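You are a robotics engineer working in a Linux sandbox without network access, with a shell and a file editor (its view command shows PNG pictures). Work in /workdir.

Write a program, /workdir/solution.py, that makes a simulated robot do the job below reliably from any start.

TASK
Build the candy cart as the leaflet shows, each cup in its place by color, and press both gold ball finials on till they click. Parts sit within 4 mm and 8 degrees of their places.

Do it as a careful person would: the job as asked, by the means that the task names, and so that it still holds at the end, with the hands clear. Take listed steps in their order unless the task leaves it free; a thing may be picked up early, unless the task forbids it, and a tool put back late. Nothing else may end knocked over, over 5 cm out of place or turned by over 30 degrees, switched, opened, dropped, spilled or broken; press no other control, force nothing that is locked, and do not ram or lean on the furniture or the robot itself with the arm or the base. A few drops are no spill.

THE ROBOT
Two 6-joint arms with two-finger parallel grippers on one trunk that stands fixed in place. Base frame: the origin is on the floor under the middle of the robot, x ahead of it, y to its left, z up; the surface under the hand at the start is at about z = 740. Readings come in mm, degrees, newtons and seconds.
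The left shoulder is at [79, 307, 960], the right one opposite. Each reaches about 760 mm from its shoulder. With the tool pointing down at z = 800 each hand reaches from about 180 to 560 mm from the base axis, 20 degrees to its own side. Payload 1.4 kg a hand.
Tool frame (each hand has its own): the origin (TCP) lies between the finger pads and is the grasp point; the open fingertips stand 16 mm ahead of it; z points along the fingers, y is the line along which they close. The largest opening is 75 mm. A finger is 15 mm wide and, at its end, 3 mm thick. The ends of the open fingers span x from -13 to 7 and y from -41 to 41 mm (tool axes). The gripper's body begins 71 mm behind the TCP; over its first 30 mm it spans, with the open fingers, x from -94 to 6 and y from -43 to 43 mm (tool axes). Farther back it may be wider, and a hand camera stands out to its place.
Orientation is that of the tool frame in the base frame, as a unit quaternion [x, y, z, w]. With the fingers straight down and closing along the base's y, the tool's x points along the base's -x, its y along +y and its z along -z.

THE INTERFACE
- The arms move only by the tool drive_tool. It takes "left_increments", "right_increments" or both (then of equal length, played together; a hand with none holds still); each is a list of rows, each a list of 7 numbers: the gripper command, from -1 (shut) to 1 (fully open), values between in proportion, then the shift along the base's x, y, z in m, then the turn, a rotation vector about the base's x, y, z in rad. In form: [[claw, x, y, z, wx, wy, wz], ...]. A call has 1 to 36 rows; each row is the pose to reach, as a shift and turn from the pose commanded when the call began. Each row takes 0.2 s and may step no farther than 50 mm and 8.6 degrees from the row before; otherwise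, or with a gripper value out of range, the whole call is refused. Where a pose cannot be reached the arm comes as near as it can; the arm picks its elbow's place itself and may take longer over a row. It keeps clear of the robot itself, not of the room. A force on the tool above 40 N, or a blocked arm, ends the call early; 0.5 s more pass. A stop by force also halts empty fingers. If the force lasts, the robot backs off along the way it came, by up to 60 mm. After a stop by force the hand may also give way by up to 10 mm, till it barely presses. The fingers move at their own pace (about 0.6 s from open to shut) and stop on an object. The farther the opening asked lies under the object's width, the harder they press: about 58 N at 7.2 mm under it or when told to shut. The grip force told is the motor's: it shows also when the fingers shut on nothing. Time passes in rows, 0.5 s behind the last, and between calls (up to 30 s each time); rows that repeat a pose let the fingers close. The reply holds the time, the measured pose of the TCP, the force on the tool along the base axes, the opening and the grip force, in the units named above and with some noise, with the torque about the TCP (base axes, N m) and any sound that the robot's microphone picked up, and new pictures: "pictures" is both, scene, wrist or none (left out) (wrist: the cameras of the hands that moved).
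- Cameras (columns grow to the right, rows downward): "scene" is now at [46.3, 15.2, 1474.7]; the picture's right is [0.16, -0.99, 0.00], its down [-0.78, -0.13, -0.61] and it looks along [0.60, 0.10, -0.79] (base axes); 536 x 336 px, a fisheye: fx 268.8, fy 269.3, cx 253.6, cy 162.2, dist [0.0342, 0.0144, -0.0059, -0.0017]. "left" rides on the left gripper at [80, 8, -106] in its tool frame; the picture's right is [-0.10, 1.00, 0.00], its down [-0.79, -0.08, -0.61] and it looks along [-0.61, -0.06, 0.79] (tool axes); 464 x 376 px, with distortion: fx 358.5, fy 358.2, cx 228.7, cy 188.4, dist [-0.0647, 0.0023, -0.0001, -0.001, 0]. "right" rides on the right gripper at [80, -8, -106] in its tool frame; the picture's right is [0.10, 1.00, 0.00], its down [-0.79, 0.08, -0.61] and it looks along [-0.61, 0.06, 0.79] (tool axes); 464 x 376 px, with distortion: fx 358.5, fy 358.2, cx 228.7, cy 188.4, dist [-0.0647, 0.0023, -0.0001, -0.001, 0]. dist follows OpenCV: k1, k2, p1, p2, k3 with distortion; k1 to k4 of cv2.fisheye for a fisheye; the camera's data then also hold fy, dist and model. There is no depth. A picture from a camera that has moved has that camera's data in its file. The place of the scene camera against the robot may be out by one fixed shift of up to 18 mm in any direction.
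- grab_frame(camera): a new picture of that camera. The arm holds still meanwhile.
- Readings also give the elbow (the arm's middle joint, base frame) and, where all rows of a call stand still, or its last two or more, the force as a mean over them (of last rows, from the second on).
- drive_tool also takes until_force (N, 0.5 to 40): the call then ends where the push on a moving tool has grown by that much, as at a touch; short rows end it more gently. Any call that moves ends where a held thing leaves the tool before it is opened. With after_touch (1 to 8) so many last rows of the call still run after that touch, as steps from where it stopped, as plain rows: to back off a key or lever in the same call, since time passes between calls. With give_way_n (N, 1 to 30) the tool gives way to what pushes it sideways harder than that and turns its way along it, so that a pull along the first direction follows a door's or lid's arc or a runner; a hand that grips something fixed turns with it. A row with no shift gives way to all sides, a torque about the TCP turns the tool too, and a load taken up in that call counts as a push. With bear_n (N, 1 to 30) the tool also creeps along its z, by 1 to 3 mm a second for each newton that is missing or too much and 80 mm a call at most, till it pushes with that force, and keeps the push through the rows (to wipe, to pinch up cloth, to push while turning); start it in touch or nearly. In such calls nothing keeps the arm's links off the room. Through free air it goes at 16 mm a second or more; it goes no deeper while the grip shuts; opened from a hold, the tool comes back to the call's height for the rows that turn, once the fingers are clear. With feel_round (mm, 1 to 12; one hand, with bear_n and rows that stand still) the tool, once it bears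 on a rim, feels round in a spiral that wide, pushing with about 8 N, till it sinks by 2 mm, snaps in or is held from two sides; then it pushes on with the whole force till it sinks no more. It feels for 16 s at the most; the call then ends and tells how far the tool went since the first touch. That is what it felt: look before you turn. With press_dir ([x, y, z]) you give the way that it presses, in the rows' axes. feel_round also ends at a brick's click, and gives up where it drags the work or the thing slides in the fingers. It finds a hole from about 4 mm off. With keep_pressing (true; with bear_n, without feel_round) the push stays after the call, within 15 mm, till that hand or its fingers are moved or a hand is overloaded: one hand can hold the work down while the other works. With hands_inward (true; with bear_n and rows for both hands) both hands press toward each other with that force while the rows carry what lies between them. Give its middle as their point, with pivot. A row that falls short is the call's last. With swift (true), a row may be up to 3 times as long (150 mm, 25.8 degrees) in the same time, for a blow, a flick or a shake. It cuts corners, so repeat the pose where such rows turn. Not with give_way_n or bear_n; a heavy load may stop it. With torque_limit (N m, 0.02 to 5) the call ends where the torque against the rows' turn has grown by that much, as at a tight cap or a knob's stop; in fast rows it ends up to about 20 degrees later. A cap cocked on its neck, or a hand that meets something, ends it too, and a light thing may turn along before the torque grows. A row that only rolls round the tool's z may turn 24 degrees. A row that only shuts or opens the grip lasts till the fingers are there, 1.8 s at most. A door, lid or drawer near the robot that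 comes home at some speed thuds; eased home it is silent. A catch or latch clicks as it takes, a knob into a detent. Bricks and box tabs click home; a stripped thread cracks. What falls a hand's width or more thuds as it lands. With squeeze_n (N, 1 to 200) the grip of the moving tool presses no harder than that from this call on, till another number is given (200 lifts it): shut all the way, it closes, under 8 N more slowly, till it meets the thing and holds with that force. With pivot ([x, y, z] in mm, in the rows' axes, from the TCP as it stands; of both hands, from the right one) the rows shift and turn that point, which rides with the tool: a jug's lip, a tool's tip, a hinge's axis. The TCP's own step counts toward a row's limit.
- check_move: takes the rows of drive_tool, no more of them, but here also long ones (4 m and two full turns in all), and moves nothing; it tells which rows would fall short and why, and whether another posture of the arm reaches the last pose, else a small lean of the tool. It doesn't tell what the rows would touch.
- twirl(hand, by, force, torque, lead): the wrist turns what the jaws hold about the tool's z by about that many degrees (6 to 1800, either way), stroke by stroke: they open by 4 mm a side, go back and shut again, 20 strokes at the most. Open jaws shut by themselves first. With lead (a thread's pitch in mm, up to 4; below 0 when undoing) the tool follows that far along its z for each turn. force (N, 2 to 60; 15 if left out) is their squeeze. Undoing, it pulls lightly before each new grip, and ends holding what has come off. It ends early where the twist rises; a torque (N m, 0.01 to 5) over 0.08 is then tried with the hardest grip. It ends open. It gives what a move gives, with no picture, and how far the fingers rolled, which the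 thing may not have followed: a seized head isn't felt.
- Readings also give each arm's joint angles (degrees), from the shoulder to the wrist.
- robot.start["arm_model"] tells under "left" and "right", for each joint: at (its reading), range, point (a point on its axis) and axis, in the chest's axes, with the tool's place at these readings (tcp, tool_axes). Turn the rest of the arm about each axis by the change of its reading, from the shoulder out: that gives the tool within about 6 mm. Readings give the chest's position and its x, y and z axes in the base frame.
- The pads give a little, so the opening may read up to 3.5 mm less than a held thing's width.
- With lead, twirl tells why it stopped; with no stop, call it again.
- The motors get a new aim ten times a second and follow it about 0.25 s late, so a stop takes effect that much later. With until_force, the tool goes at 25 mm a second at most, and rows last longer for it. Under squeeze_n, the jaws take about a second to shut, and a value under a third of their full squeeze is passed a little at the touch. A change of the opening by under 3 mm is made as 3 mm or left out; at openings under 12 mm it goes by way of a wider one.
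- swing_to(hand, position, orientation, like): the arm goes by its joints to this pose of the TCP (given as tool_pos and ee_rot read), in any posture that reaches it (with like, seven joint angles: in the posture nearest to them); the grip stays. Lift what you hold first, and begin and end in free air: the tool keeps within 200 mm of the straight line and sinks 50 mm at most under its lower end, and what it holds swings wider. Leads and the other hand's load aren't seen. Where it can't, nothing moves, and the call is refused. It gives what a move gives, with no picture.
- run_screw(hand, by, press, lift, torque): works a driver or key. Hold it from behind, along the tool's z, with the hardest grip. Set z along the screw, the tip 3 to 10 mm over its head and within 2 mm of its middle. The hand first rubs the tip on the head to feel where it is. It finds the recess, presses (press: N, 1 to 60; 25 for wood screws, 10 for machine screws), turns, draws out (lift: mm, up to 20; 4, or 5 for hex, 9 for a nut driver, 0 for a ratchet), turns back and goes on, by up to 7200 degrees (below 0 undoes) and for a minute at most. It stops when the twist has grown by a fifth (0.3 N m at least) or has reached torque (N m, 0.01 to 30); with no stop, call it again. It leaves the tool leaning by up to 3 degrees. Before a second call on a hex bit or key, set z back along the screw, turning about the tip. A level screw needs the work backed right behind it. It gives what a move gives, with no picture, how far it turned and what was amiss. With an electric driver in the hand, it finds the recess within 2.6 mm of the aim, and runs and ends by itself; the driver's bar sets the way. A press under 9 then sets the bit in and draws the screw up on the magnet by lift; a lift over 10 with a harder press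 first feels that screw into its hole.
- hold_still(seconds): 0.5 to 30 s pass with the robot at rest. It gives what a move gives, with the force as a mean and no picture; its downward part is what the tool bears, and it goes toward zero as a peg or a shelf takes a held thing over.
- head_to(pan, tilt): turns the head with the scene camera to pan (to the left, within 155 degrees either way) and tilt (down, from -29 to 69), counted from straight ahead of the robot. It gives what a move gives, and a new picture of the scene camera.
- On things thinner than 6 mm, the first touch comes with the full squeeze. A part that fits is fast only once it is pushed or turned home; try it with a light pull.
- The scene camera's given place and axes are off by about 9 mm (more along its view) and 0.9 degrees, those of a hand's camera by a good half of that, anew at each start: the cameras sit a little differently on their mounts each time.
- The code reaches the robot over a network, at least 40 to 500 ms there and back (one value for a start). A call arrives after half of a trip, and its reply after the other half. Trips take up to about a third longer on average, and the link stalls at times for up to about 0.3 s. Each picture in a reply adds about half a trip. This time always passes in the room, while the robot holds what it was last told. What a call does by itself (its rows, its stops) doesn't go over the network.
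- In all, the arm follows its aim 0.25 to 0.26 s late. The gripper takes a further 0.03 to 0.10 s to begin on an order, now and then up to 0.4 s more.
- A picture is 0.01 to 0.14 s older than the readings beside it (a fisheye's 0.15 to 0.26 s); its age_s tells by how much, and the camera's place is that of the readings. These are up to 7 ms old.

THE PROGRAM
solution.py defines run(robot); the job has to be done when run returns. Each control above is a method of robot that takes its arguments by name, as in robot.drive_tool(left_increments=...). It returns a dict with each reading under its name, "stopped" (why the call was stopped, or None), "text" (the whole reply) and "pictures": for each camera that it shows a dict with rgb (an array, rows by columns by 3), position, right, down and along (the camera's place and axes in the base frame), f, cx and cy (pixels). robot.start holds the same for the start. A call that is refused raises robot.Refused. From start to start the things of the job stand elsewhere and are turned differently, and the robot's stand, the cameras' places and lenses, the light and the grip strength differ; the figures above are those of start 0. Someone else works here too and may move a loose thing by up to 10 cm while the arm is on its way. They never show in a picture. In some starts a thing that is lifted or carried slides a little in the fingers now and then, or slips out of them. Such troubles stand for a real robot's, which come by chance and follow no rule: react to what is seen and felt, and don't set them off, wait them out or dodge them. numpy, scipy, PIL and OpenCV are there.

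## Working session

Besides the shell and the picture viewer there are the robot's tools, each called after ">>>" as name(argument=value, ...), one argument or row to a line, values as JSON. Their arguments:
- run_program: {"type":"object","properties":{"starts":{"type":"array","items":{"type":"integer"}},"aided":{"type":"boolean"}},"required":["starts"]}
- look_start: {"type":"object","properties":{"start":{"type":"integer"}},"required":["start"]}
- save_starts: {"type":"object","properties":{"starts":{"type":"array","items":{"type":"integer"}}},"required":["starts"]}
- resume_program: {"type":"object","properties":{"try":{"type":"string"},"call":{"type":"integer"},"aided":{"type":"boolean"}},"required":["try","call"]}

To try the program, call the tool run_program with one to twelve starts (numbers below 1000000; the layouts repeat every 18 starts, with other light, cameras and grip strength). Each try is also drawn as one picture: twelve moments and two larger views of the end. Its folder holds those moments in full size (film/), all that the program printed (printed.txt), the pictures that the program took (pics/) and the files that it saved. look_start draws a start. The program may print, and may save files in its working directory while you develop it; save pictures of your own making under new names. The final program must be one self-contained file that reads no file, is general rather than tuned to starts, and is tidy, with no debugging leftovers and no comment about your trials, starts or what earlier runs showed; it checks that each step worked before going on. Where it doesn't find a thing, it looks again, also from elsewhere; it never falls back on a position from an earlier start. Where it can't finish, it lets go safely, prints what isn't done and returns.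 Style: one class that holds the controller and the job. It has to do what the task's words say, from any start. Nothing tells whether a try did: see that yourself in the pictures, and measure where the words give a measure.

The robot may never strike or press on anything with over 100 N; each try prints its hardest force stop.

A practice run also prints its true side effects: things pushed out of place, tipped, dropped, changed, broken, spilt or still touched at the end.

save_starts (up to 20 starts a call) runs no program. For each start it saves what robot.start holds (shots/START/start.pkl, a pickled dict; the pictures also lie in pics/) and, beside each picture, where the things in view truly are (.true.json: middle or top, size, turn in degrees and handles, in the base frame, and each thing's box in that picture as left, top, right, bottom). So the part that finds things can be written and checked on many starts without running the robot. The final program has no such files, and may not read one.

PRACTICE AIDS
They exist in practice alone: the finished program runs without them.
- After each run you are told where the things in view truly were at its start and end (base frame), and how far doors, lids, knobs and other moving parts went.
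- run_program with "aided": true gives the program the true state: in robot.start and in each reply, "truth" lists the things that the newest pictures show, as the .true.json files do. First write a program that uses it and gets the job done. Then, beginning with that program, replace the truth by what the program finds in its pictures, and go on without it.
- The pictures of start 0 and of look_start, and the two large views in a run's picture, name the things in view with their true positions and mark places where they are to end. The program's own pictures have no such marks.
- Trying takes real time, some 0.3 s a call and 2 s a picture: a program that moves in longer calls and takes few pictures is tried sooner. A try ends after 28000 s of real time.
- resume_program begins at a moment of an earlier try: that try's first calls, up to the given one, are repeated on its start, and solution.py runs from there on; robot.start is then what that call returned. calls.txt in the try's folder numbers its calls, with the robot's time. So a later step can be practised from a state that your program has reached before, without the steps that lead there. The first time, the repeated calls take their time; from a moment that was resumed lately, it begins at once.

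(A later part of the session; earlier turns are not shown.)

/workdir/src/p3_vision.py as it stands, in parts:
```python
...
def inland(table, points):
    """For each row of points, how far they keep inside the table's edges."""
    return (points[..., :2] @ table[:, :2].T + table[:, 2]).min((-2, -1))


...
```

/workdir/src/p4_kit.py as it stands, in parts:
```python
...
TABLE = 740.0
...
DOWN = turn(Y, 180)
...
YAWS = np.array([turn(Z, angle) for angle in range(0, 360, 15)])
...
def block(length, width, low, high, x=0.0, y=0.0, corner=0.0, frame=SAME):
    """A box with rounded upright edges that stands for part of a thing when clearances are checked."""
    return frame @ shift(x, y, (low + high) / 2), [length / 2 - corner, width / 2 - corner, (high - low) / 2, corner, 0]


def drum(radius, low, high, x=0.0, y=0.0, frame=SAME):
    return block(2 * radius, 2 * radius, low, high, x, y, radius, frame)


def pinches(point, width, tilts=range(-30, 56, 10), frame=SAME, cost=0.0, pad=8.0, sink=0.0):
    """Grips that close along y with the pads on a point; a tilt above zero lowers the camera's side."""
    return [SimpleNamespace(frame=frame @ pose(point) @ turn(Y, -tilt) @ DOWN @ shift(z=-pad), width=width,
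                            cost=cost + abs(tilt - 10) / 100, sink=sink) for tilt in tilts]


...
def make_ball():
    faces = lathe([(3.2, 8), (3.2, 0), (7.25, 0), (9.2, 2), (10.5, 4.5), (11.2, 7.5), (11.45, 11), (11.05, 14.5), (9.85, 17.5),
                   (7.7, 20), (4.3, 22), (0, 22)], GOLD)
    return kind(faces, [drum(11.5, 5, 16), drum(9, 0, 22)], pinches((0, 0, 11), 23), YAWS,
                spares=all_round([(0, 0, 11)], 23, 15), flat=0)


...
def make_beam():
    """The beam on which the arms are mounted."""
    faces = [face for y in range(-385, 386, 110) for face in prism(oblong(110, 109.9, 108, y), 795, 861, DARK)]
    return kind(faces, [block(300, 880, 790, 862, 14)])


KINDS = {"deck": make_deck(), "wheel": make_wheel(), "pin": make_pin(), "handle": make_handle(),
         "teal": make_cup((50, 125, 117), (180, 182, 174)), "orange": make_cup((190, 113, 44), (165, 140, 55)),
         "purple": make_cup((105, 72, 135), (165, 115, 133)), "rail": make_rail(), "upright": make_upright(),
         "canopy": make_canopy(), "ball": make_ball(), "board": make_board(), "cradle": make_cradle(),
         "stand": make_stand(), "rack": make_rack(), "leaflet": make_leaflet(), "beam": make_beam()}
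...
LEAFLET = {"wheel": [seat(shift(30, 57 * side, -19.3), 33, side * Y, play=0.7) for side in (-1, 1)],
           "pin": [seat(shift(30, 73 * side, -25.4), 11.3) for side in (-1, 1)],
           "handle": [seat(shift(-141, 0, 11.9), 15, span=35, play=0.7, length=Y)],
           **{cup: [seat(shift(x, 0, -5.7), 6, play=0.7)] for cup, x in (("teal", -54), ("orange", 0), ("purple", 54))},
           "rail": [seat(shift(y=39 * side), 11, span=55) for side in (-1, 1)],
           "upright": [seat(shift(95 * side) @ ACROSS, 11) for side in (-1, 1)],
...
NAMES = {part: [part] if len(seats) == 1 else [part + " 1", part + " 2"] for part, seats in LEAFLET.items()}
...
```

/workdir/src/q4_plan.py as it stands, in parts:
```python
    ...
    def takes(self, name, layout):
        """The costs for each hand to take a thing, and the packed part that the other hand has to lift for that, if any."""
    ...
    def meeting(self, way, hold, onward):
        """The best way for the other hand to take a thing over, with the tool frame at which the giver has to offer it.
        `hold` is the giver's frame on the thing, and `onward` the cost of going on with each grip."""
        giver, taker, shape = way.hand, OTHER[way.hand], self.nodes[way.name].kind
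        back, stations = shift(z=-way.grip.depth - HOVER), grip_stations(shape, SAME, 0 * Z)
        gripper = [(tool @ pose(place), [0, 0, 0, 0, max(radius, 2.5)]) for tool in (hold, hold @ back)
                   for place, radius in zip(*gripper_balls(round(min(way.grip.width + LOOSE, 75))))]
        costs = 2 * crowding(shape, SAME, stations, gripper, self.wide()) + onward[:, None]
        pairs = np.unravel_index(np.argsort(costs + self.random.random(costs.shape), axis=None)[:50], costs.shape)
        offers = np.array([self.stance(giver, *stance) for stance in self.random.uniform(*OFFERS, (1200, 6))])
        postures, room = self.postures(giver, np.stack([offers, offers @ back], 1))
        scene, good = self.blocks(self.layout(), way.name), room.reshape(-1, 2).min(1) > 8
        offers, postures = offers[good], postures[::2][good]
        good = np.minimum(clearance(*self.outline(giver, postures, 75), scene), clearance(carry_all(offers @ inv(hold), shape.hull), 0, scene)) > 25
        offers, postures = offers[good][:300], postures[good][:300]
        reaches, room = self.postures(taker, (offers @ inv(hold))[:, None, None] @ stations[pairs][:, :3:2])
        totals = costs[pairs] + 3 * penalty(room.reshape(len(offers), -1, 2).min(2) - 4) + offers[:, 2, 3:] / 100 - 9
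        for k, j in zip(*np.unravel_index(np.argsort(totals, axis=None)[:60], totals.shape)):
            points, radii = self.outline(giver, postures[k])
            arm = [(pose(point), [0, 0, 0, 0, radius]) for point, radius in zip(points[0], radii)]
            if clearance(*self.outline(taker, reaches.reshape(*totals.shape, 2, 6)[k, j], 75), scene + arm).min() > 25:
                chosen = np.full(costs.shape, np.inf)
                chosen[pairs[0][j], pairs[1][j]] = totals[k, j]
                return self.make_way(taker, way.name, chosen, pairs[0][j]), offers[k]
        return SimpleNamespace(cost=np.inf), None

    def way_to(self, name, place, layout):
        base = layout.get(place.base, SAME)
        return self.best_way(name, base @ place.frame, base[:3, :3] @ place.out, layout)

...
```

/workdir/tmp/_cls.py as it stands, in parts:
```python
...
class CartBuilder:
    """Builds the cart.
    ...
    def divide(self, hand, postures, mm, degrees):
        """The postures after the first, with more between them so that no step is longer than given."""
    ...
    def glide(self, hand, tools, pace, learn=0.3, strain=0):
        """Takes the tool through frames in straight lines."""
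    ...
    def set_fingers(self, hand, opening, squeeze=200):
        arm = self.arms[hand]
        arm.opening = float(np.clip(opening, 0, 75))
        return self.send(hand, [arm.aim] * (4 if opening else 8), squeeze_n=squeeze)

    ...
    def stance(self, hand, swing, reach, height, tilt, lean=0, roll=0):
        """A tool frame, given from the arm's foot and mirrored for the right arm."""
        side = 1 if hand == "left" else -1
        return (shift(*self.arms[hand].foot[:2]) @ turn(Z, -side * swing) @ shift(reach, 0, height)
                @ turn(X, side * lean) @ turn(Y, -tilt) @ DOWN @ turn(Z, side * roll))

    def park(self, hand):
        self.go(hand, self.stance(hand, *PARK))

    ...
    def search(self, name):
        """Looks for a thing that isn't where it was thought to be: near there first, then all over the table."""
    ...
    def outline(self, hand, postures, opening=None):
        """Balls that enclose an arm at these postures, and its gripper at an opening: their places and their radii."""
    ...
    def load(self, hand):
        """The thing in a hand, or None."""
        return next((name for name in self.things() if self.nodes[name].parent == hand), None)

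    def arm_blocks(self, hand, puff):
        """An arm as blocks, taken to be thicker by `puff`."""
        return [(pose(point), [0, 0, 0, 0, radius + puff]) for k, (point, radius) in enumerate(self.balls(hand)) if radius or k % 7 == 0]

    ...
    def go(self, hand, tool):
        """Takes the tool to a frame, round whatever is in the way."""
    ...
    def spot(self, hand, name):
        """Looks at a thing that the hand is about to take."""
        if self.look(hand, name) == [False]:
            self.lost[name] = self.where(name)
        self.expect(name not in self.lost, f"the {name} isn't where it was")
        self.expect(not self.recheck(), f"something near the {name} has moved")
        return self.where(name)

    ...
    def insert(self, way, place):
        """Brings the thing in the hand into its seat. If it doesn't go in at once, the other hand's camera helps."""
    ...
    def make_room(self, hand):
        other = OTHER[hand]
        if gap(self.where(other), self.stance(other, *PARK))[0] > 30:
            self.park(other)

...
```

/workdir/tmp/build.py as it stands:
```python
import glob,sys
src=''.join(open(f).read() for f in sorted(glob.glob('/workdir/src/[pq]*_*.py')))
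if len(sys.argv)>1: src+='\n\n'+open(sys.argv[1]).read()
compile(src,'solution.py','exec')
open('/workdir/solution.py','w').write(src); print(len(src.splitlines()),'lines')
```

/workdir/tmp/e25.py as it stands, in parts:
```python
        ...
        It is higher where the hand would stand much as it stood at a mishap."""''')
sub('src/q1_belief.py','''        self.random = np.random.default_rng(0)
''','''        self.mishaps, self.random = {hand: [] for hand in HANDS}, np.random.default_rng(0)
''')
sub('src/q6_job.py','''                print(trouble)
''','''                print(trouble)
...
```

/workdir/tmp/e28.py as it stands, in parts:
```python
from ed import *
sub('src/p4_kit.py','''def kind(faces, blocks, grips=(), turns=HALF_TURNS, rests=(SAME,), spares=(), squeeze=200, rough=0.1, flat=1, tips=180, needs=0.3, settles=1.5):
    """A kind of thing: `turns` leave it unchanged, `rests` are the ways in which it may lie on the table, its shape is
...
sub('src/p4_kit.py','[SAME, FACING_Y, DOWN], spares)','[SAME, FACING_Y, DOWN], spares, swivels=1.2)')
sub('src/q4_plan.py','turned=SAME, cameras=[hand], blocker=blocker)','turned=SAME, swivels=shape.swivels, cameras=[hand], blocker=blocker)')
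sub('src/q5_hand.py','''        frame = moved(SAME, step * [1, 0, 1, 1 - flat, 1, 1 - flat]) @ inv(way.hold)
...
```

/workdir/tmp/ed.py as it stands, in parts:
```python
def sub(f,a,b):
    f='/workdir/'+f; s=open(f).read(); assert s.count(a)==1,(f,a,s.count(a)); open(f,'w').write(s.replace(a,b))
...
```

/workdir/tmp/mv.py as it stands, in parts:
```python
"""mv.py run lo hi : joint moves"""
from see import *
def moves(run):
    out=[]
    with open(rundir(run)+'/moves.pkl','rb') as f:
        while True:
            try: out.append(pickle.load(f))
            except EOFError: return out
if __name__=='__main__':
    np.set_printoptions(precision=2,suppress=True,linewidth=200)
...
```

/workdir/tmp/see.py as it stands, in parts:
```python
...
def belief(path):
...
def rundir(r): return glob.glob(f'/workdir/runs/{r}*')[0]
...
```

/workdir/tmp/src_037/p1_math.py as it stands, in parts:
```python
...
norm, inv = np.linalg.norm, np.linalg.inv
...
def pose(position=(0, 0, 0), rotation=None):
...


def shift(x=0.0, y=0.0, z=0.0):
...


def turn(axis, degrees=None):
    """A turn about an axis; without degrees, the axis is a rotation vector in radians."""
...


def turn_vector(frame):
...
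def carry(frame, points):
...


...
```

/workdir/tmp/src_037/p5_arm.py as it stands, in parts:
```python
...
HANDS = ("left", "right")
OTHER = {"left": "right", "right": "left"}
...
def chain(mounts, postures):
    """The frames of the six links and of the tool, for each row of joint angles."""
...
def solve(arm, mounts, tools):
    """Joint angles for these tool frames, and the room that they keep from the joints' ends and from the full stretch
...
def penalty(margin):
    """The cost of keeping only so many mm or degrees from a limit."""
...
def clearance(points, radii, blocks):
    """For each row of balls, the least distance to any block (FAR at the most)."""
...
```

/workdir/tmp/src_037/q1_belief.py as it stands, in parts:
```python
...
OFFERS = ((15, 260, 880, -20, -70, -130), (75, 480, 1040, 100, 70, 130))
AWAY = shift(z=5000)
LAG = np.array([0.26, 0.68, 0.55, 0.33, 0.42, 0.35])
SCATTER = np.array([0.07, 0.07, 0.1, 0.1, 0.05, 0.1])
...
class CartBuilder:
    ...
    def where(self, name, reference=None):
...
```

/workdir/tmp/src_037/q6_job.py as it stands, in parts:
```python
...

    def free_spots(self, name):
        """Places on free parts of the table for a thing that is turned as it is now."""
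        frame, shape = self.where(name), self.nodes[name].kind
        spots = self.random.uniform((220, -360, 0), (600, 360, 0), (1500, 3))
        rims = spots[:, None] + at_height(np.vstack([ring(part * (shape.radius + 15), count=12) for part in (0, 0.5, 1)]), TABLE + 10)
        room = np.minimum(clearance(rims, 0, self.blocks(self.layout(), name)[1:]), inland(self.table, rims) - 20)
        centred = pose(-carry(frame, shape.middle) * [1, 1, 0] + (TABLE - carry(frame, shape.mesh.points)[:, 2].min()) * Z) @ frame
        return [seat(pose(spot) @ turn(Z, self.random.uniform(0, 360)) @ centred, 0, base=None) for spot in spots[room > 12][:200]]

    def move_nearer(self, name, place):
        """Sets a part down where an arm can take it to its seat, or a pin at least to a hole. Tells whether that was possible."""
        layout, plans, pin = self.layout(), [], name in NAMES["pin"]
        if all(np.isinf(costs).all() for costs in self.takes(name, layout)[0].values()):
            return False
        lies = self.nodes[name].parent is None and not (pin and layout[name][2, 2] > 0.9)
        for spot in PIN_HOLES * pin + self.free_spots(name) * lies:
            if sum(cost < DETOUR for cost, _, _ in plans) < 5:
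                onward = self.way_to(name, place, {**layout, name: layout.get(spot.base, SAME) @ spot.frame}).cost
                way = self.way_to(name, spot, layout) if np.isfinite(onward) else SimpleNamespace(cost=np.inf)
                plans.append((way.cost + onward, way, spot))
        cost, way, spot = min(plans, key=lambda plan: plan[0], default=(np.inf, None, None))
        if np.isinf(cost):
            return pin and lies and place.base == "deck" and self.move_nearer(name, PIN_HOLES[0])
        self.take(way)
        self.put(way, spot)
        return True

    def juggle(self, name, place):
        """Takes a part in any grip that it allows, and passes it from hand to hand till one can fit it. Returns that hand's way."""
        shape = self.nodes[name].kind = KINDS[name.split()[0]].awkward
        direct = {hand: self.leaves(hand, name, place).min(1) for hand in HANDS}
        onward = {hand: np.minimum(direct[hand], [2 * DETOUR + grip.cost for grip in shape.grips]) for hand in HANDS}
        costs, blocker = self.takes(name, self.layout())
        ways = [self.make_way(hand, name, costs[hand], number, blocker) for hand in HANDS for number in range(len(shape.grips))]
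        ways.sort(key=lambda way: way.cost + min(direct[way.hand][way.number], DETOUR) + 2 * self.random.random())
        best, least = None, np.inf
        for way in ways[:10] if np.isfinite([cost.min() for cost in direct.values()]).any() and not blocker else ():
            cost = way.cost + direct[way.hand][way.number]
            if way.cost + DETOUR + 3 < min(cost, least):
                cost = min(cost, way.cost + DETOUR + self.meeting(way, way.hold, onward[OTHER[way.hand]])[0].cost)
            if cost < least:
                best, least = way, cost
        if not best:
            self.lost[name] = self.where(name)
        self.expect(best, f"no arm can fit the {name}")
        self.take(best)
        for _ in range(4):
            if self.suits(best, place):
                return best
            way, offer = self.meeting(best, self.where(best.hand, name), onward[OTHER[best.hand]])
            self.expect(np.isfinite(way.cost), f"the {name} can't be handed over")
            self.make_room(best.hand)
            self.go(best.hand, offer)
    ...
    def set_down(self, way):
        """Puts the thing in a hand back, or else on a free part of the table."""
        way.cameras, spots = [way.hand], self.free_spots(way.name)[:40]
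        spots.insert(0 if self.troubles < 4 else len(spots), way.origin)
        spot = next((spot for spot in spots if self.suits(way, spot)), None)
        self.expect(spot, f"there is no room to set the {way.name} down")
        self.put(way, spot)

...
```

View /tmp/see.png

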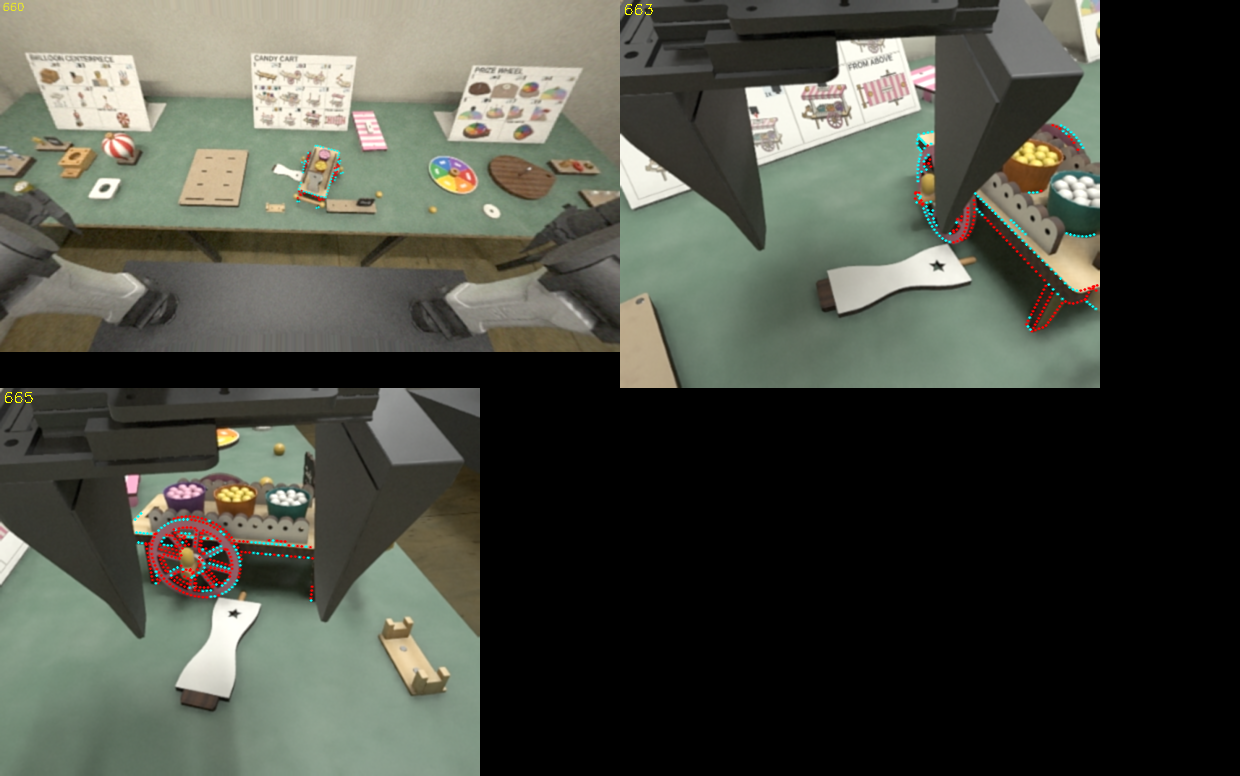

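```bash
cd /workdir/tmp; cat > x_mast.py <<'EOF'
import pickle
def run(robot):
    b = CartBuilder(robot); out = []; rnd = np.random.default_rng(1)
    for hand in HANDS:
        b.park(OTHER[hand]); b.go(hand, b.stance(hand, 20, 300, 1000, 20)); arm = b.arms[hand]; k = 0
        while k < 45:
            tool = b.stance(hand, *rnd.uniform((65, 200, 900, -20, -70, -130), (115, 420, 1150, 100, 70, 130)))
            (q,), (room,) = solve(arm, arm.mounts, tool)
            if room < 5: continue
            aims = np.linspace(arm.aim, q, 37); start, *tools = chain(arm.mounts, aims)[:, 6]
            rows = [[1, *(t - start)[:3, 3] / 1000, *turn_vector(t @ inv(start))] for t in tools]
            try: r = robot.check_move(**{hand + "_increments": rows})
            except robot.Refused as e: print(e); k += 1; continue
            out.append((hand, aims[1:], r["text"])); k += 1
        b.park(hand)
    pickle.dump((out, b.arms), open("mast.pkl", "wb"))
EOF
python3 build.py x_mast.py
```

```text
2233 lines
```

>>> run_program(
  starts=[105],
)

```text
start 105: the program ran to its end; ended at 26 s after 96 calls; force stops 0; side effects: none; picture: runs/039_start105/film.png
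truly, at the start (base frame, mm): plywood cart deck middle [550.0, 145.0, 784.0], turned 86.0 degrees; pink cart wheel middle [395.0, 457.0, 791.0], turned -90.0 degrees; gold axle pin middle [427.0, 160.0, 754.0], turned 104.0 degrees; white scalloped rail middle [455.0, 405.0, 765.0], turned -90.0 degrees; white cart upright middle [580.0, 450.0, 817.0], turned -90.0 degrees; pink cart wheel middle [395.0, 353.0, 791.0], turned -90.0 degrees; gold axle pin middle [414.0, 28.0, 754.0], turned -23.0 degrees; white scalloped rail middle [515.0, 405.0, 765.0], turned -90.0 degrees; white cart upright middle [580.0, 360.0, 817.0], turned -90.0 degrees; teal candy cup middle [500.0, -210.0, 757.0], turned -106.0 degrees; orange candy cup middle [517.0, -311.0, 757.0], turned 18.0 degrees; purple candy cup middle [469.0, -106.0, 757.0], turned -141.0 degrees; striped canopy middle [654.0, -199.0, 759.0], turned -78.0 degrees; candy chalkboard middle [385.0, -137.0, 784.0], turned -90.0 degrees; cart handle middle [375.0, 170.0, 761.0], turned 0.0 degrees; gold ball finial middle [354.0, -187.0, 751.0], turned -169.0 degrees
truly, at the end (base frame, mm): plywood cart deck middle [550.0, 145.0, 784.0], turned 86.0 degrees; pink cart wheel middle [395.0, 457.0, 791.0], turned -90.0 degrees; gold axle pin middle [427.0, 160.0, 754.0], turned 104.0 degrees; white scalloped rail middle [455.0, 405.0, 765.0], turned -90.0 degrees; white cart upright middle [580.0, 450.0, 817.0], turned -90.0 degrees; pink cart wheel middle [395.0, 353.0, 791.0], turned -90.0 degrees; gold axle pin middle [414.0, 28.0, 754.0], turned -23.0 degrees; white scalloped rail middle [515.0, 405.0, 765.0], turned -90.0 degrees; white cart upright middle [580.0, 360.0, 817.0], turned -90.0 degrees;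 teal candy cup middle [500.0, -210.0, 757.0], turned -106.0 degrees; orange candy cup middle [517.0, -311.0, 757.0], turned 18.0 degrees; purple candy cup middle [469.0, -106.0, 757.0], turned -141.0 degrees; striped canopy middle [654.0, -199.0, 759.0], turned -78.0 degrees; candy chalkboard middle [385.0, -137.0, 784.0], turned -90.0 degrees; cart handle middle [375.0, 170.0, 761.0], turned 0.0 degrees; gold ball finial middle [354.0, -187.0, 751.0], turned -169.0 degrees
```

```bash
cd /workdir/tmp; cat > t2.py <<'EOF'
from see import *
import re
out,arms=pickle.load(open('/workdir/runs/039_start105/mast.pkl','rb'))
bad=[t for _,_,t in out if 'body' in t]; print(len(out),len(bad)); print(bad[0][:600]); print({re.sub(r'[\d.]+','N',t)[:130] for _,_,t in out})
EOF
python3 t2.py
```

```text
90 33
left hand would fall short: row 36 (row 36: the arm would meet the robot's body; short by 10.0 mm and 4.0 degrees; no clear posture reaches the last pose from here; it does with the tool turned by [-14.0, -4.0, 4.0] degrees about the base axes)
{"right hand would fall short: row N (row N: the arm would meet the robot's body; short by N mm and N degrees; no clear posture reac", "right hand would fall short: row N, N, N, N, N, N, N, N (row N: the arm would meet the robot's body; short by N mm and N degrees; ", "right hand would fall short: row N, N, N, N, N, N, N, N, N (row N: the arm would meet the robot's body; short by N mm and N degree", "left hand would fall short: row N, N, N, N, N (row N: the arm would meet the robot's body; short by N mm and N degrees; no clear p", "left hand would fall short: row N, N, N, N, N, N (row N: the arm would meet the robot's body; short by N mm and N degrees; no clea", "right hand would fall short: row N, N, N, N (row N: the arm would meet the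 robot's body; short by N mm and N degrees; no clear pos", "left hand would fall short: row N, N, N, N (row N: the arm would meet the robot's body; short by N mm and N degrees; no clear post", "right hand would fall short: row N, N, N (row N: the arm would meet the robot's body; short by N mm and N degrees; no clear postur", "left hand would fall short: row N, N, N, N, N, N, N, N, N, N, N, N, N (row N: the arm would meet the robot's body; short by N mm a", "left hand would fall short: row N (row N: the arm would meet the robot's body; short by N mm and N degrees; no clear posture reach", "right hand would fall short: row N, N, N, N, N, N (row N: the arm would meet the robot's body; short by N mm and N degrees; no cle", "left hand would fall short: row N, N, N (row N: the arm would meet the robot's body; short by N mm and N degrees; no clear posture", "left hand would fall short: row N, N, N, N, N, N, N, N, N, N, N (row N: the arm would meet the robot's body; short by N mm and N d", "right hand would fall short: row N, N, N, N, N, N, N, N, N, N (row N: the arm would meet the robot's body; short by N mm and N deg", "left hand would fall short: row N, N (row N: the arm would meet the robot's body; short by N mm and N degrees; no clear posture re", "left hand would fall short: row N, N, N, N, N, N, N, N, N (row N: the arm would meet the robot's body; short by N mm and N degrees", "left hand would fall short: row N, N, N, N, N, N, N, N, N, N, N, N, N, N (row N: the arm would meet the robot's body; short by N m", "right hand would fall short: row N, N, N, N, N, N, N, N, N, N, N (row N: the arm would meet the robot's body; short by N mm and N ", "right hand would fall short: row N, N, N, N, N, N, N (row N: the arm would meet the robot's body; short by N mm and N degrees; no ",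 'every row is in reach'}
```

```bash
cd /workdir/tmp; cat > t2.py <<'EOF'
from see import *
import re
out,arms=pickle.load(open('/workdir/runs/039_start105/mast.pkl','rb'))
b=belief(f'{rundir("038_start105")}/ck0.pkl'); first=[]; good=[]
for hand,aims,t in out:
    m=re.search(r'short: row (\d+)',t); k=int(m[1])-1 if m else 36
    P,r=b.outline(hand,aims,75); good.append((P[:k],r))
    if m and 'body' in t: first.append((P[k],r))
best=[]
for x0 in range(-100,60,10):
    f=np.array([(np.hypot(P[:,0]-x0,P[:,1])-r).min() for P,r in first]); g=np.array([(np.hypot(P[...,0]-x0,P[...,1])-r).min() for P,r in good if len(P)])
    best.append((f.std(),x0,f,g))
_,x0,f,g=min(best,key=lambda b:b[0]); print(x0,np.sort(f).round(),np.sort(g)[:30].round())
for P,r in first:
    d=np.hypot(P[:,0]-x0,P[:,1])-r; k=d.argmin(); print((*P[k].round().astype(int).tolist(),int(d[k]),int((P[:,2]-r).min())),end=' ')
EOF
python3 t2.py
```

```text
-40 [-7. -2. -2. -0.  3.  5.  6.  6.  7.  7.  9. 10. 10. 10. 10. 11. 11. 13. 13. 15. 15. 19. 19. 19. 20. 22. 22. 24. 24. 25. 27. 28. 29.] [ 4.  7.  7.  7.  8. 12. 12. 13. 15. 18. 19. 19. 21. 22. 23. 23. 23. 24. 24. 25. 26. 26. 26. 27. 27. 28. 29. 30. 31. 31.]
(-14, 38, 1208, 29, 908) (-11, -29, 1179, 18, 908) (-1, 21, 1077, 27, 908) (1, 0, 1112, 19, 908) (0, -4, 1040, -1, 852) (1, 49, 1218, 21, 908) (12, 9, 1160, 10, 908) (-38, 37, 1085, 9, 908) (-11, -8, 1095, 8, 908) (-7, -5, 1069, 6, 908) (12, -11, 1128, 7, 908) (-16, -1, 1008, 23, 908) (-23, 18, 1033, -2, 908) (-19, -24, 989, 5, 876) (9, -19, 1236, 10, 908) (-2, -8, 1043, 21, 908) (-31, -25, 1001, 0, 908) (6, 12, 1209, 5, 908) (5, 7, 1102, 5, 908) (-25, -1, 1146, 14, 908) (13, -21, 1123, 14, 908) (25, 12, 1264, 23, 908) (-4, 8, 940, 10, 908) (-8, -27, 1159, 25, 908) (21, -6, 1098, 19, 883) (-35, -30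, 959, 3, 908) (-10, 18, 1147, 12, 908) (-2, 8, 1128, -6, 882) (14, -11, 1108, 12, 895) (-15, 11, 1084, 9, 908) (-21, 3, 1103, 19, 908) (-14, -37, 1040, 27, 908) (17, 3, 1248, 11, 908) 
```

```bash
cd /workdir/tmp; cat > t2.py <<'EOF'
from mv import *
for run,n,ck in (('038_start105',605,605),):
    b=belief(f'{rundir(run)}/ck{ck}.pkl')
    for m in moves(run):
        if m['n']==n:
            h=m['hand']; Q=np.array(b.divide(h,[m['q0']]+list(m['path']),40,7)+[m['q']]); P,r=b.outline(h,Q,37)
            print(len(Q)); print('mast',(np.hypot(P[...,0]+40,P[...,1])-r).min(1).round()); print('other',clearance(P,r,b.arm_blocks(OTHER[h],0)).round()); print('beam',clearance(P,r,KINDS['beam'].blocks).round()); print(Q[-8:].round())
EOF
python3 t2.py; grep -n "robot's body" ../runs/036_start71/dbg.txt | cut -c1-200
```

```text
38
mast [286. 281. 276. 271. 267. 263. 261. 259. 257. 257. 258. 260. 262. 266. 269. 270. 268. 268. 263. 257. 248. 237. 223. 209. 191. 173. 155. 135. 111.  86.  61.  36.  11.
 -13. -13. -13. -13.  24.]
other [60. 60. 60. 60. 60. 60. 60. 60. 60. 60. 60. 60. 60. 60. 60. 60. 60. 60. 60. 60. 60. 60. 60. 60. 60. 60. 55. 44. 46. 49. 40. 29. 23. 28. 28. 15. 15. 25.]
beam [60. 60. 60. 60. 60. 60. 60. 60. 60. 60. 60. 60. 60. 60. 60. 60. 60. 60. 60. 60. 60. 60. 60. 60. 60. 60. 60. 60. 60. 60. 60. 60. 60. 60. 60. 60. 60. 60.]
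[[ 91. -13. 118.  54. 123. -54.]
 [ 96. -12. 118.  52. 124. -56.]
 [101. -12. 118.  51. 125. -58.]
 [106. -11. 118.  50. 126. -61.]
 [106. -11. 118.  50. 126. -61.]
 [106. -11. 123.  44. 126. -61.]
 [106. -11. 123.  44. 126. -61.]
 [ 98. -12. 119.  52. 124. -57.]]
211:[424] !! None {'right hand out of reach, approached as far as the arm can': "row 26 (row 26: the arm would meet the robot's body; short by 37.0 mm and 4.0 degrees)"} []
212:[425] !! None {'right hand out of reach, approached as far as the arm can': "row 2 (row 2: the arm would meet the robot's body; short by 12.0 mm and 6.0 degrees)"} []
213:[426] !! None {'right hand out of reach, approached as far as the arm can': "row 2 (row 2: the arm would meet the robot's body; short by 22.0 mm and 6.0 degrees)"} []
```

```bash
cd /workdir/tmp; cat > e29.py <<'EOF'
from ed import *
sub('src/p4_kit.py','''    """The beam on which the arms are mounted."""''','''    """The beam on which the arms are mounted, with the mast of the head."""''')
sub('src/p4_kit.py','[block(300, 880, 790, 862, 14)]','[block(300, 880, 790, 862, 14), drum(32, 862, 1500, -40)]')
sub('src/p4_kit.py','pinches((0, 0, 11), 23), YAWS,','pinches((0, 0, 11), 23, [*range(-30, 51, 10), 45]), YAWS,')
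sub('src/q4_plan.py','''        for k, j in zip(*np.unravel_index(np.argsort(totals''','''        totals += 4 * (inland(self.table, offers[:, None, None, :3, 3]) < 30)
        for k, j in zip(*np.unravel_index(np.argsort(totals''')
sub('src/q6_job.py','''    def free_spots(self, name):
        """Places on free parts of the table for a thing that is turned as it is now."""
        frame, shape = self.where(name), self.nodes[name].kind
''','''    def free_spots(self, name, frame):
        """Places on free parts of the table for a thing that is tipped like this frame."""
        shape = self.nodes[name].kind
''')
sub('src/q6_job.py','self.free_spots(name) * lies','self.free_spots(name, layout[name]) * lies')
sub('src/q6_job.py','''        way.cameras, spots = [way.hand], self.free_spots(way.name)[:40]
        spots.insert(0 if self.troubles < 4 else len(spots), way.origin)
''','''        way.cameras, spots = [way.hand], self.free_spots(way.name, self.where(way.name))[:40]
        spots.insert(0 if self.troubles < 4 else len(spots), way.origin)
        spots += self.free_spots(way.name, DOWN @ self.where(way.name, way.hand))[:40]
''')
sub('src/q6_job.py','''        if not best:
            self.lost[name] = self.where(name)
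''','''        if not best:
            self.lost[name] = self.rake(name) if all(np.isinf(way.cost) for way in ways) else self.where(name)
''')
sub('src/q6_job.py','''    def juggle(self, name, place):''','''    def rake(self, name):
        """If a thing lies on the table, pushes it with the fingertips to where a hand can take it. Returns its likely frame."""
        shape, layout, plans = self.nodes[name].kind, self.layout(), []
        frame, blocks = layout[name], self.blocks(layout, name)
        hull = carry(frame, shape.hull)
        for hand, yaw, far in itertools.product(HANDS, range(0, 360, 20), (45, 90)) if hull[:, 2].min() < TABLE + 4 else ():
            axes = shift(*carry(frame, shape.middle)[:2], TABLE) @ turn(Z, yaw)
            x, y, _ = carry(inv(axes), hull).T
            push, behind = far * axes[:3, 0], x[np.abs(y) < 20].min() - 18
            stroke = [shift(behind + part * (far + 15), 0, z) for part, z in ((0, 30), (0, 0), (0.5, 0), (1, 0), (0.9, 30))]
            strokes = axes @ np.array(stroke) @ RAKES[:, None]
            postures, room = self.postures(hand, shift(z=6) @ strokes)
            points, radii = self.outline(hand, postures, 12)
            free = np.minimum(room, clearance(points, radii, blocks)).reshape(-1, 5).min(1)
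            free = np.minimum(free, clearance(points[1::5], radii, self.blocks({name: frame})))
            swept = clearance(hull + np.linspace(0.2, 1, 5)[:, None, None] * push, 0, blocks[1:]).min()
            if free.max() > 1 and swept > 0 and inland(self.table, hull + push) > 10:
                then = min(costs.min() for costs in self.takes(name, {**layout, name: pose(push) @ frame})[0].values())
                plans.append((penalty(free.max()) + penalty(swept + 2) + then + self.random.random(), hand, strokes[free.argmax()], push))
        cost, hand, stroke, push = min(plans, key=lambda plan: plan[0], default=(np.inf, None, None, None))
        if np.isinf(cost):
            return frame
        self.make_room(hand)
        self.set_fingers(hand, 12)
        self.go(hand, stroke[0])
        self.glide(hand, pose((self.spot(hand, name) - frame)[:3, 3]) @ stroke[1:], 4, 0)
        return pose(push) @ frame

    def juggle(self, name, place):''')
sub('src/q1_belief.py','''AWAY = shift(z=5000)
''','''RAKES = np.array([turn(Z, yaw) @ turn(Y, -tilt) @ DOWN @ shift(z=-15) for yaw, tilts in ((0, (15, 30, 45)), (180, (-15, 0, 15, 30))) for tilt in tilts])
AWAY = shift(z=5000)
''')
EOF
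python3 e29.py; export OMP_NUM_THREADS=1; cat > t2.py <<'EOF'
from why import *
b=belief(f'{rundir("038_start92")}/ck670.pkl'); n='upright 2'; b.nodes[n].kind=KINDS['upright'].awkward
b.make_room=lambda h:0; b.set_fingers=lambda h,o:0; b.go=lambda h,T:print('go',h,T[:3,3],T[:3,2]); b.spot=lambda h,n:b.where(n); b.glide=lambda h,T,*a:print(T[:,:3,3])
t=time.time(); print(b.rake(n)[:3,3],b.where(n)[:3,3],time.time()-t)
b=belief(f'{rundir("038_start105")}/ck559.pkl'); L=b.layout()
for p in LEAFLET['ball']: print([b.way_to(n,p,L).cost for n in NAMES['ball']])
b=belief(f'{rundir("038_start105")}/ck606.pkl'); way=b.ways['left']; b.put=lambda w,s:print('put',s.frame[:3,3],s.frame[:3,2]); way.number+=way.number>8; t=time.time(); b.nodes['ball 2'].kind=KINDS['ball'].awkward; b.set_down(way); print(time.time()-t)
EOF
python3 t2.py
```

```text
go left [555.14  16.87 782.99] [ 0.47 -0.17 -0.87]
[[555.14  16.87 752.99]
 [505.81  34.83 752.99]
 [456.48  52.79 752.99]
 [466.34  49.2  782.99]]
[465.86 112.1  742.99] [550.43  81.31 742.99] 0.7007653713226318
[np.float64(11.81712355689992), np.float64(12.01662220437468)]
[np.float64(5.962121409197831), np.float64(6.116855556192975)]
put [525.98 186.62 757.38] [-0.86  0.08 -0.51]
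3.7645809650421143
```

```bash
cd /workdir/tmp; ls; cat cfg.json; cat build.py; cat x_dev.py; wc -l ../src/*.py src/*.py 2>/dev/null | tail -20
```

```text
P_canopy.pkl
P_cradle.pkl
P_deck.pkl
P_finger.pkl
P_handle.pkl
P_pin.pkl
P_rail.pkl
P_upright.pkl
P_wheel.pkl
_cls.py
a.png
a1.py
a2.py
a3.py
a4.py
a_play.py
a_rep.py
a_rep2.py
ana.py
ana2.py
ana2_0.pkl
ana2_15.pkl
ana3.py
b.png
base0.py
build.py
c2.py
c3.py
c4.py
cal010.pkl
cal1.py
cal2.py
cal3.py
cal4.py
cal4_0.pkl
cal4_1.pkl
cal5.py
cal6.py
cfg.json
cl0.pkl
cl9.pkl
cups.py
deckposes.pkl
deckposes2.pkl
det.py
dev.py
dry.py
e1.py
e10.py
e11.py
e12.py
e13.py
e14.py
e15.py
e16.py
e17.py
e18.py
e19.py
e2.py
e20.py
e21.py
e22.py
e23.py
e24.py
e25.py
e26.py
e27.py
e28.py
e29.py
e3.py
e4.py
e5.py
e6.py
e7.py
e8.py
e9.py
ed.py
end.py
f2.py
f3.py
f4.py
fall.py
fine1.py
inhand.py
kin.py
lag.py
layouts.py
lib.py
lost.py
m_ball.py
m_deck.py
m_deck2.py
m_finger.py
m_finger2.py
m_more.py
m_more2.py
m_parts.py
mock.py
mont.py
mv.py
mv2.py
nf.py
o1.txt
o2.txt
pb.py
pb2.py
pinfit.py
plan.py
rep.py
replay.py
see.py
seeks.py
show.py
src_035
src_037
st.py
stiff.py
surv.py
t.py
t2.py
top.py
trials.py
vp.py
vp2.py
vp3.py
w0.pkl
w1.pkl
w10.pkl
w11.pkl
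w12.pkl
w13.pkl
w14.pkl
w15.pkl
w16.pkl
w17.pkl
w2.pkl
w2.py
w3.pkl
w3.py
w4.pkl
w5.pkl
w6.pkl
w7.pkl
w8.pkl
w9.pkl
why.py
wv.py
x_bench.py
x_both.py
x_dev.py
x_mast.py
x_press.py
x_rep.py
x_survey.py
x_tmp.py
x_try.py
z.py
zoom.py
{}
import glob,sys
src=''.join(open(f).read() for f in sorted(glob.glob('/workdir/src/[pq]*_*.py')))
if len(sys.argv)>1: src+='\n\n'+open(sys.argv[1]).read()
compile(src,'solution.py','exec')
open('/workdir/solution.py','w').write(src); print(len(src.splitlines()),'lines')
import pickle, json, os, time, traceback
np.set_printoptions(precision=1, suppress=True, linewidth=200)
CFG = json.load(open('/workdir/tmp/cfg.json'))
class Stop(Exception): pass
class Proxy:
    def __init__(s, robot, n=0): s.r = robot; s.n = n; s.start = robot.start; s.Refused = robot.Refused; s.last = robot.start; s.t = 0
    def __getattr__(s, k):
        f = getattr(s.r, k)
        def g(**kw):
            r = f(**kw); s.n += 1; s.last = r; s.t = r.get('t', s.t)
            odd = {x: r[x] for x in r if 'sound' in x or 'heard' in x or 'reach' in x}
            if r.get('stopped') or odd or 'click' in r['text'] or 'thud' in r['text']: s.log('!!', r.get('stopped'), odd, [l for l in r['text'].splitlines() if 'click' in l or 'thud' in l])
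            return r
        return g
    def log(s, *a):
        with open('dbg.txt', 'a') as f: print(f'[{s.n}]', *a, file=f)
class Dev(CartBuilder):
    def save(s, tag):
        d = {k: v for k, v in s.__dict__.items() if k not in ('robot', 'nodes', 'latest')}
        d['nodes'] = {n: SimpleNamespace(**{**x.__dict__, 'kind': bool(x.kind)}) for n, x in s.nodes.items()}
        pickle.dump(d, open(f'{tag}.pkl', 'wb'))
    def mark(s, what): s.robot.log('==', what, f't={s.robot.t:.0f}'); s.save(f'ck{s.robot.n}')
    def restore(s, path):
        s.mishaps={h:[] for h in HANDS}; s.__dict__.update(pickle.load(open(path, 'rb')))
        for n, x in s.nodes.items(): x.kind = KINDS[n.split()[0]] if x.kind else None
    def snap(s, camera):
        v = super().snap(camera); n = s.robot.n
        pickle.dump(s.robot.last, open(f'pic{n}.pkl', 'wb')); s.save(f'pre{n}'); return v
    def look(s, camera, *names):
        s.notes = []; s.named = names; r = super().look(camera, *names); s.robot.log(' look', camera[0], ' '.join(s.notes)); s.notes = None; s.save(f'post{s.robot.n}'); return r
    def match(s, view, name, slack=0.0):
        r = super().match(view, name, slack)
        if getattr(s, 'notes', None) is not None and (name in s.named or r.count >= 20 and (merit(r) < r.needed or r.strain > 20)):
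            s.notes.append(f'{name}:{r.score:.2f}/{r.count}/{r.strain:.0f}/{norm(step_between(s.where(name, view.camera), r.frame)[:3]):.1f}')
        return r
    def follow(s, hand, postures, pace=40.0, learn=0.3, strain=0):
        import sys; a = s.arms[hand]; q0, aim0, lag, sag = a.posture, a.aim, a.lag, a.sag; r = super().follow(hand, postures, pace, learn, strain)
        f = sys._getframe(1); who = f.f_code.co_name + '<' + f.f_back.f_code.co_name
        with open('moves.pkl', 'ab') as o: pickle.dump(dict(n=s.robot.n, hand=hand, q0=q0, aim0=aim0, lag=lag, sag=sag, path=np.array(postures), pace=pace, learn=learn, strain=strain, aim=a.aim, q=a.posture, who=who, load=s.load(hand), halted=bool(r['halted']), mounts=a.mounts if s.robot.n < 6 else None), o)
        return r
    def rel(s, name, place): return np.r_[s.where(name, place.base)[:3, 3] - place.frame[:3, 3], s.offset(name, place)[2]]
    def swing(s, way, place, start, size, phase):
        r0 = s.rel(way.name, place); super().swing(way, place, start, size, phase); s.robot.log('  swing', way.name, size, phase, r0, '->', s.rel(way.name, place))
    def advance(s, way, place, out):
        r0 = s.rel(way.name, place); r = super().advance(way, place, out); s.robot.log('  adv', f'{out:.1f}', r0, '->', s.rel(way.name, place), f'{r:.1f}'); return r
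    def press(s, way, place):
        n = s.robot.n; c = softness(s.mounts(way.hand), s.arms[way.hand].posture)[0]; r0 = s.rel(way.name, place); r = super().press(way, place)
        s.robot.log('  press', r, f'F{3 * (s.robot.n - n - 1)} soft {c:.1f}', r0, '->', s.rel(way.name, place)); return r
    def meeting(s, way, hold, onward):
        t = time.process_time(); w, offer = super().meeting(way, hold, onward)
        s.robot.log('  meet', way.hand, way.number, f'{way.cost:.1f} -> {w.cost:.1f}', getattr(w, 'number', None), None if offer is None else (offer[:3, 3], offer[:3, 2]), f'{time.process_time() - t:.0f}s'); return w, offer
    def line_up(s, way, place): s.tries += 1; super().line_up(way, place)
    def watch(s, way, place, side): super().watch(way, place, side); T = s.where(OTHER[way.hand]); s.robot.log('  watch', way.cameras, T[:3, 3], T[:3, 2])
    def find(s, name, views, *a):
        old = s.where(name); r = super().find(name, views, *a); T = s.where(name)
        if old[2, 3] < 4000 or not r or s.sited: s.robot.log('!! find' if gap(old, T)[0] > 10 or not r else '  find', name, len(views), r, old[:3, 3], '->', T[:3, 3], T[:3, 2])
        return r
    def take(s, way, *a):
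        T = s.where(way.name) @ way.hold; s.tries = 0
        s.robot.log(' take', way.name, way.hand, f'#{way.number} w{way.grip.width} cost {way.cost:.1f} tilt {np.degrees(np.arccos(-T[2, 2])):.0f} at', T[:3, 3]); super().take(way, *a)
        s.robot.log('  held', s.arms[way.hand].width, step_between(SAME, s.where(way.name, way.hand) @ way.hold) * [1, 1, 1, 57.3, 57.3, 57.3])
    def insert(s, way, place):
        super().insert(way, place); s.robot.log('  in hand', step_between(SAME, s.where(way.name, way.hand) @ way.hold) * [1, 1, 1, 57.3, 57.3, 57.3])
    def put(s, way, place): super().put(way, place); s.robot.log('** put', way.name, way.hand[0], place.base, f'x{s.tries}', s.rel(way.name, place))
    def go(s, hand, tool):
        name = s.load(hand)
        if name and name in s.drops:
            s.drops.remove(name); (goal,), _ = s.postures(hand, tool)
            path = next((p for p in (s.route(hand, goal, m) for m in (25, 12, 6)) if p is not None), None)
            if path is not None:
                fine = s.divide(hand, [s.arms[hand].posture] + list(path), 15, 4); k = int(len(fine) * s.dice.random() ** 1.5) + 1
                s.follow(hand, fine[:k]); s.robot.log('!! DROP', name, f'{k}/{len(fine)}', s.where(name)[:3, 3]); s.dropped = name
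                s.set_fingers(hand, s.arms[hand].width + 9); s.set_fingers(hand, 0); raise RuntimeError('dropped')
        super().go(hand, tool)
    def sway(s, names, kept): super().sway([n for n in names if n not in s.fakes], kept)
    def search(s, name):
        super().search(name); T = s.where(name); s.robot.log('!! at', name, s.nodes[name].parent, carry(T, s.nodes[name].kind.middle), 'x', T[:3, 0], 'y', T[:3, 1], 'z', T[:3, 2])
    def step(s):
        if CFG.get('drop') and s.troubles >= 5 and not s.ways:
            part, names, seats = s.next_seats(); name = s.dropped if s.dropped in names else names[0]; s.robot.log('!! GAVE UP', name)
            if part in ('upright', 'canopy') or 'deck' in s.lost or len(s.fakes) > 2: raise Stop
            s.fakes.append(name); s.lost.pop(name, None); s.seats[name] = next(k for k, p in enumerate(LEAFLET[part]) if p is seats[-1]); s.troubles = 0
        if CFG.get('drop') and 'deck' in s.nodes and s.next_seats()[0] is None and s.fakes: raise Stop
        part = s.next_seats()[0] if 'deck' in s.nodes else 'survey'; s.mark(f'step {part}')
        if part == CFG.get('stop', 0): raise Stop
        try: return super().step()
        except RuntimeError as e: s.robot.log('!! TROUBLE', e); raise
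def run(robot):
    t = time.time()
    if robot.start.get('t', 9) < 1 and len(robot.start['pictures']) == 3: 
        b = Dev(Proxy(robot)); b.resumed = False; b.dice = np.random.default_rng(int(robot.start['pictures']['scene']['rgb'].sum())); b.fakes = []; b.dropped = None
        b.drops = [NAMES[p][b.dice.integers(len(NAMES[p]))] for p in NAMES if b.dice.random() < CFG.get('drop', {}).get(p, 0)]
    else: b = Dev.__new__(Dev); b.robot = Proxy(robot, CFG['call']); b.restore(f"/workdir/runs/{CFG['try']}/ck{CFG['call']}.pkl"); b.resumed = True
    try:
        if b.resumed and CFG.get('exec'): exec(CFG['exec'], globals(), {'b': b})
        b.build()
    except Stop: pass
    except Exception: b.robot.log('!!', traceback.format_exc()[-700:])
    b.mark('end'); b.robot.log('** real', round(time.time() - t), 'cpu', round(time.process_time()))
   111 ../src/p1_math.py
    80 ../src/p2_mesh.py
   383 ../src/p3_vision.py
   274 ../src/p4_kit.py
   144 ../src/p5_arm.py
   135 ../src/q1_belief.py
    92 ../src/q2_move.py
   275 ../src/q3_look.py
   294 ../src/q4_plan.py
   255 ../src/q5_hand.py
   199 ../src/q6_job.py
     4 ../src/q7_run.py
  2246 total
```

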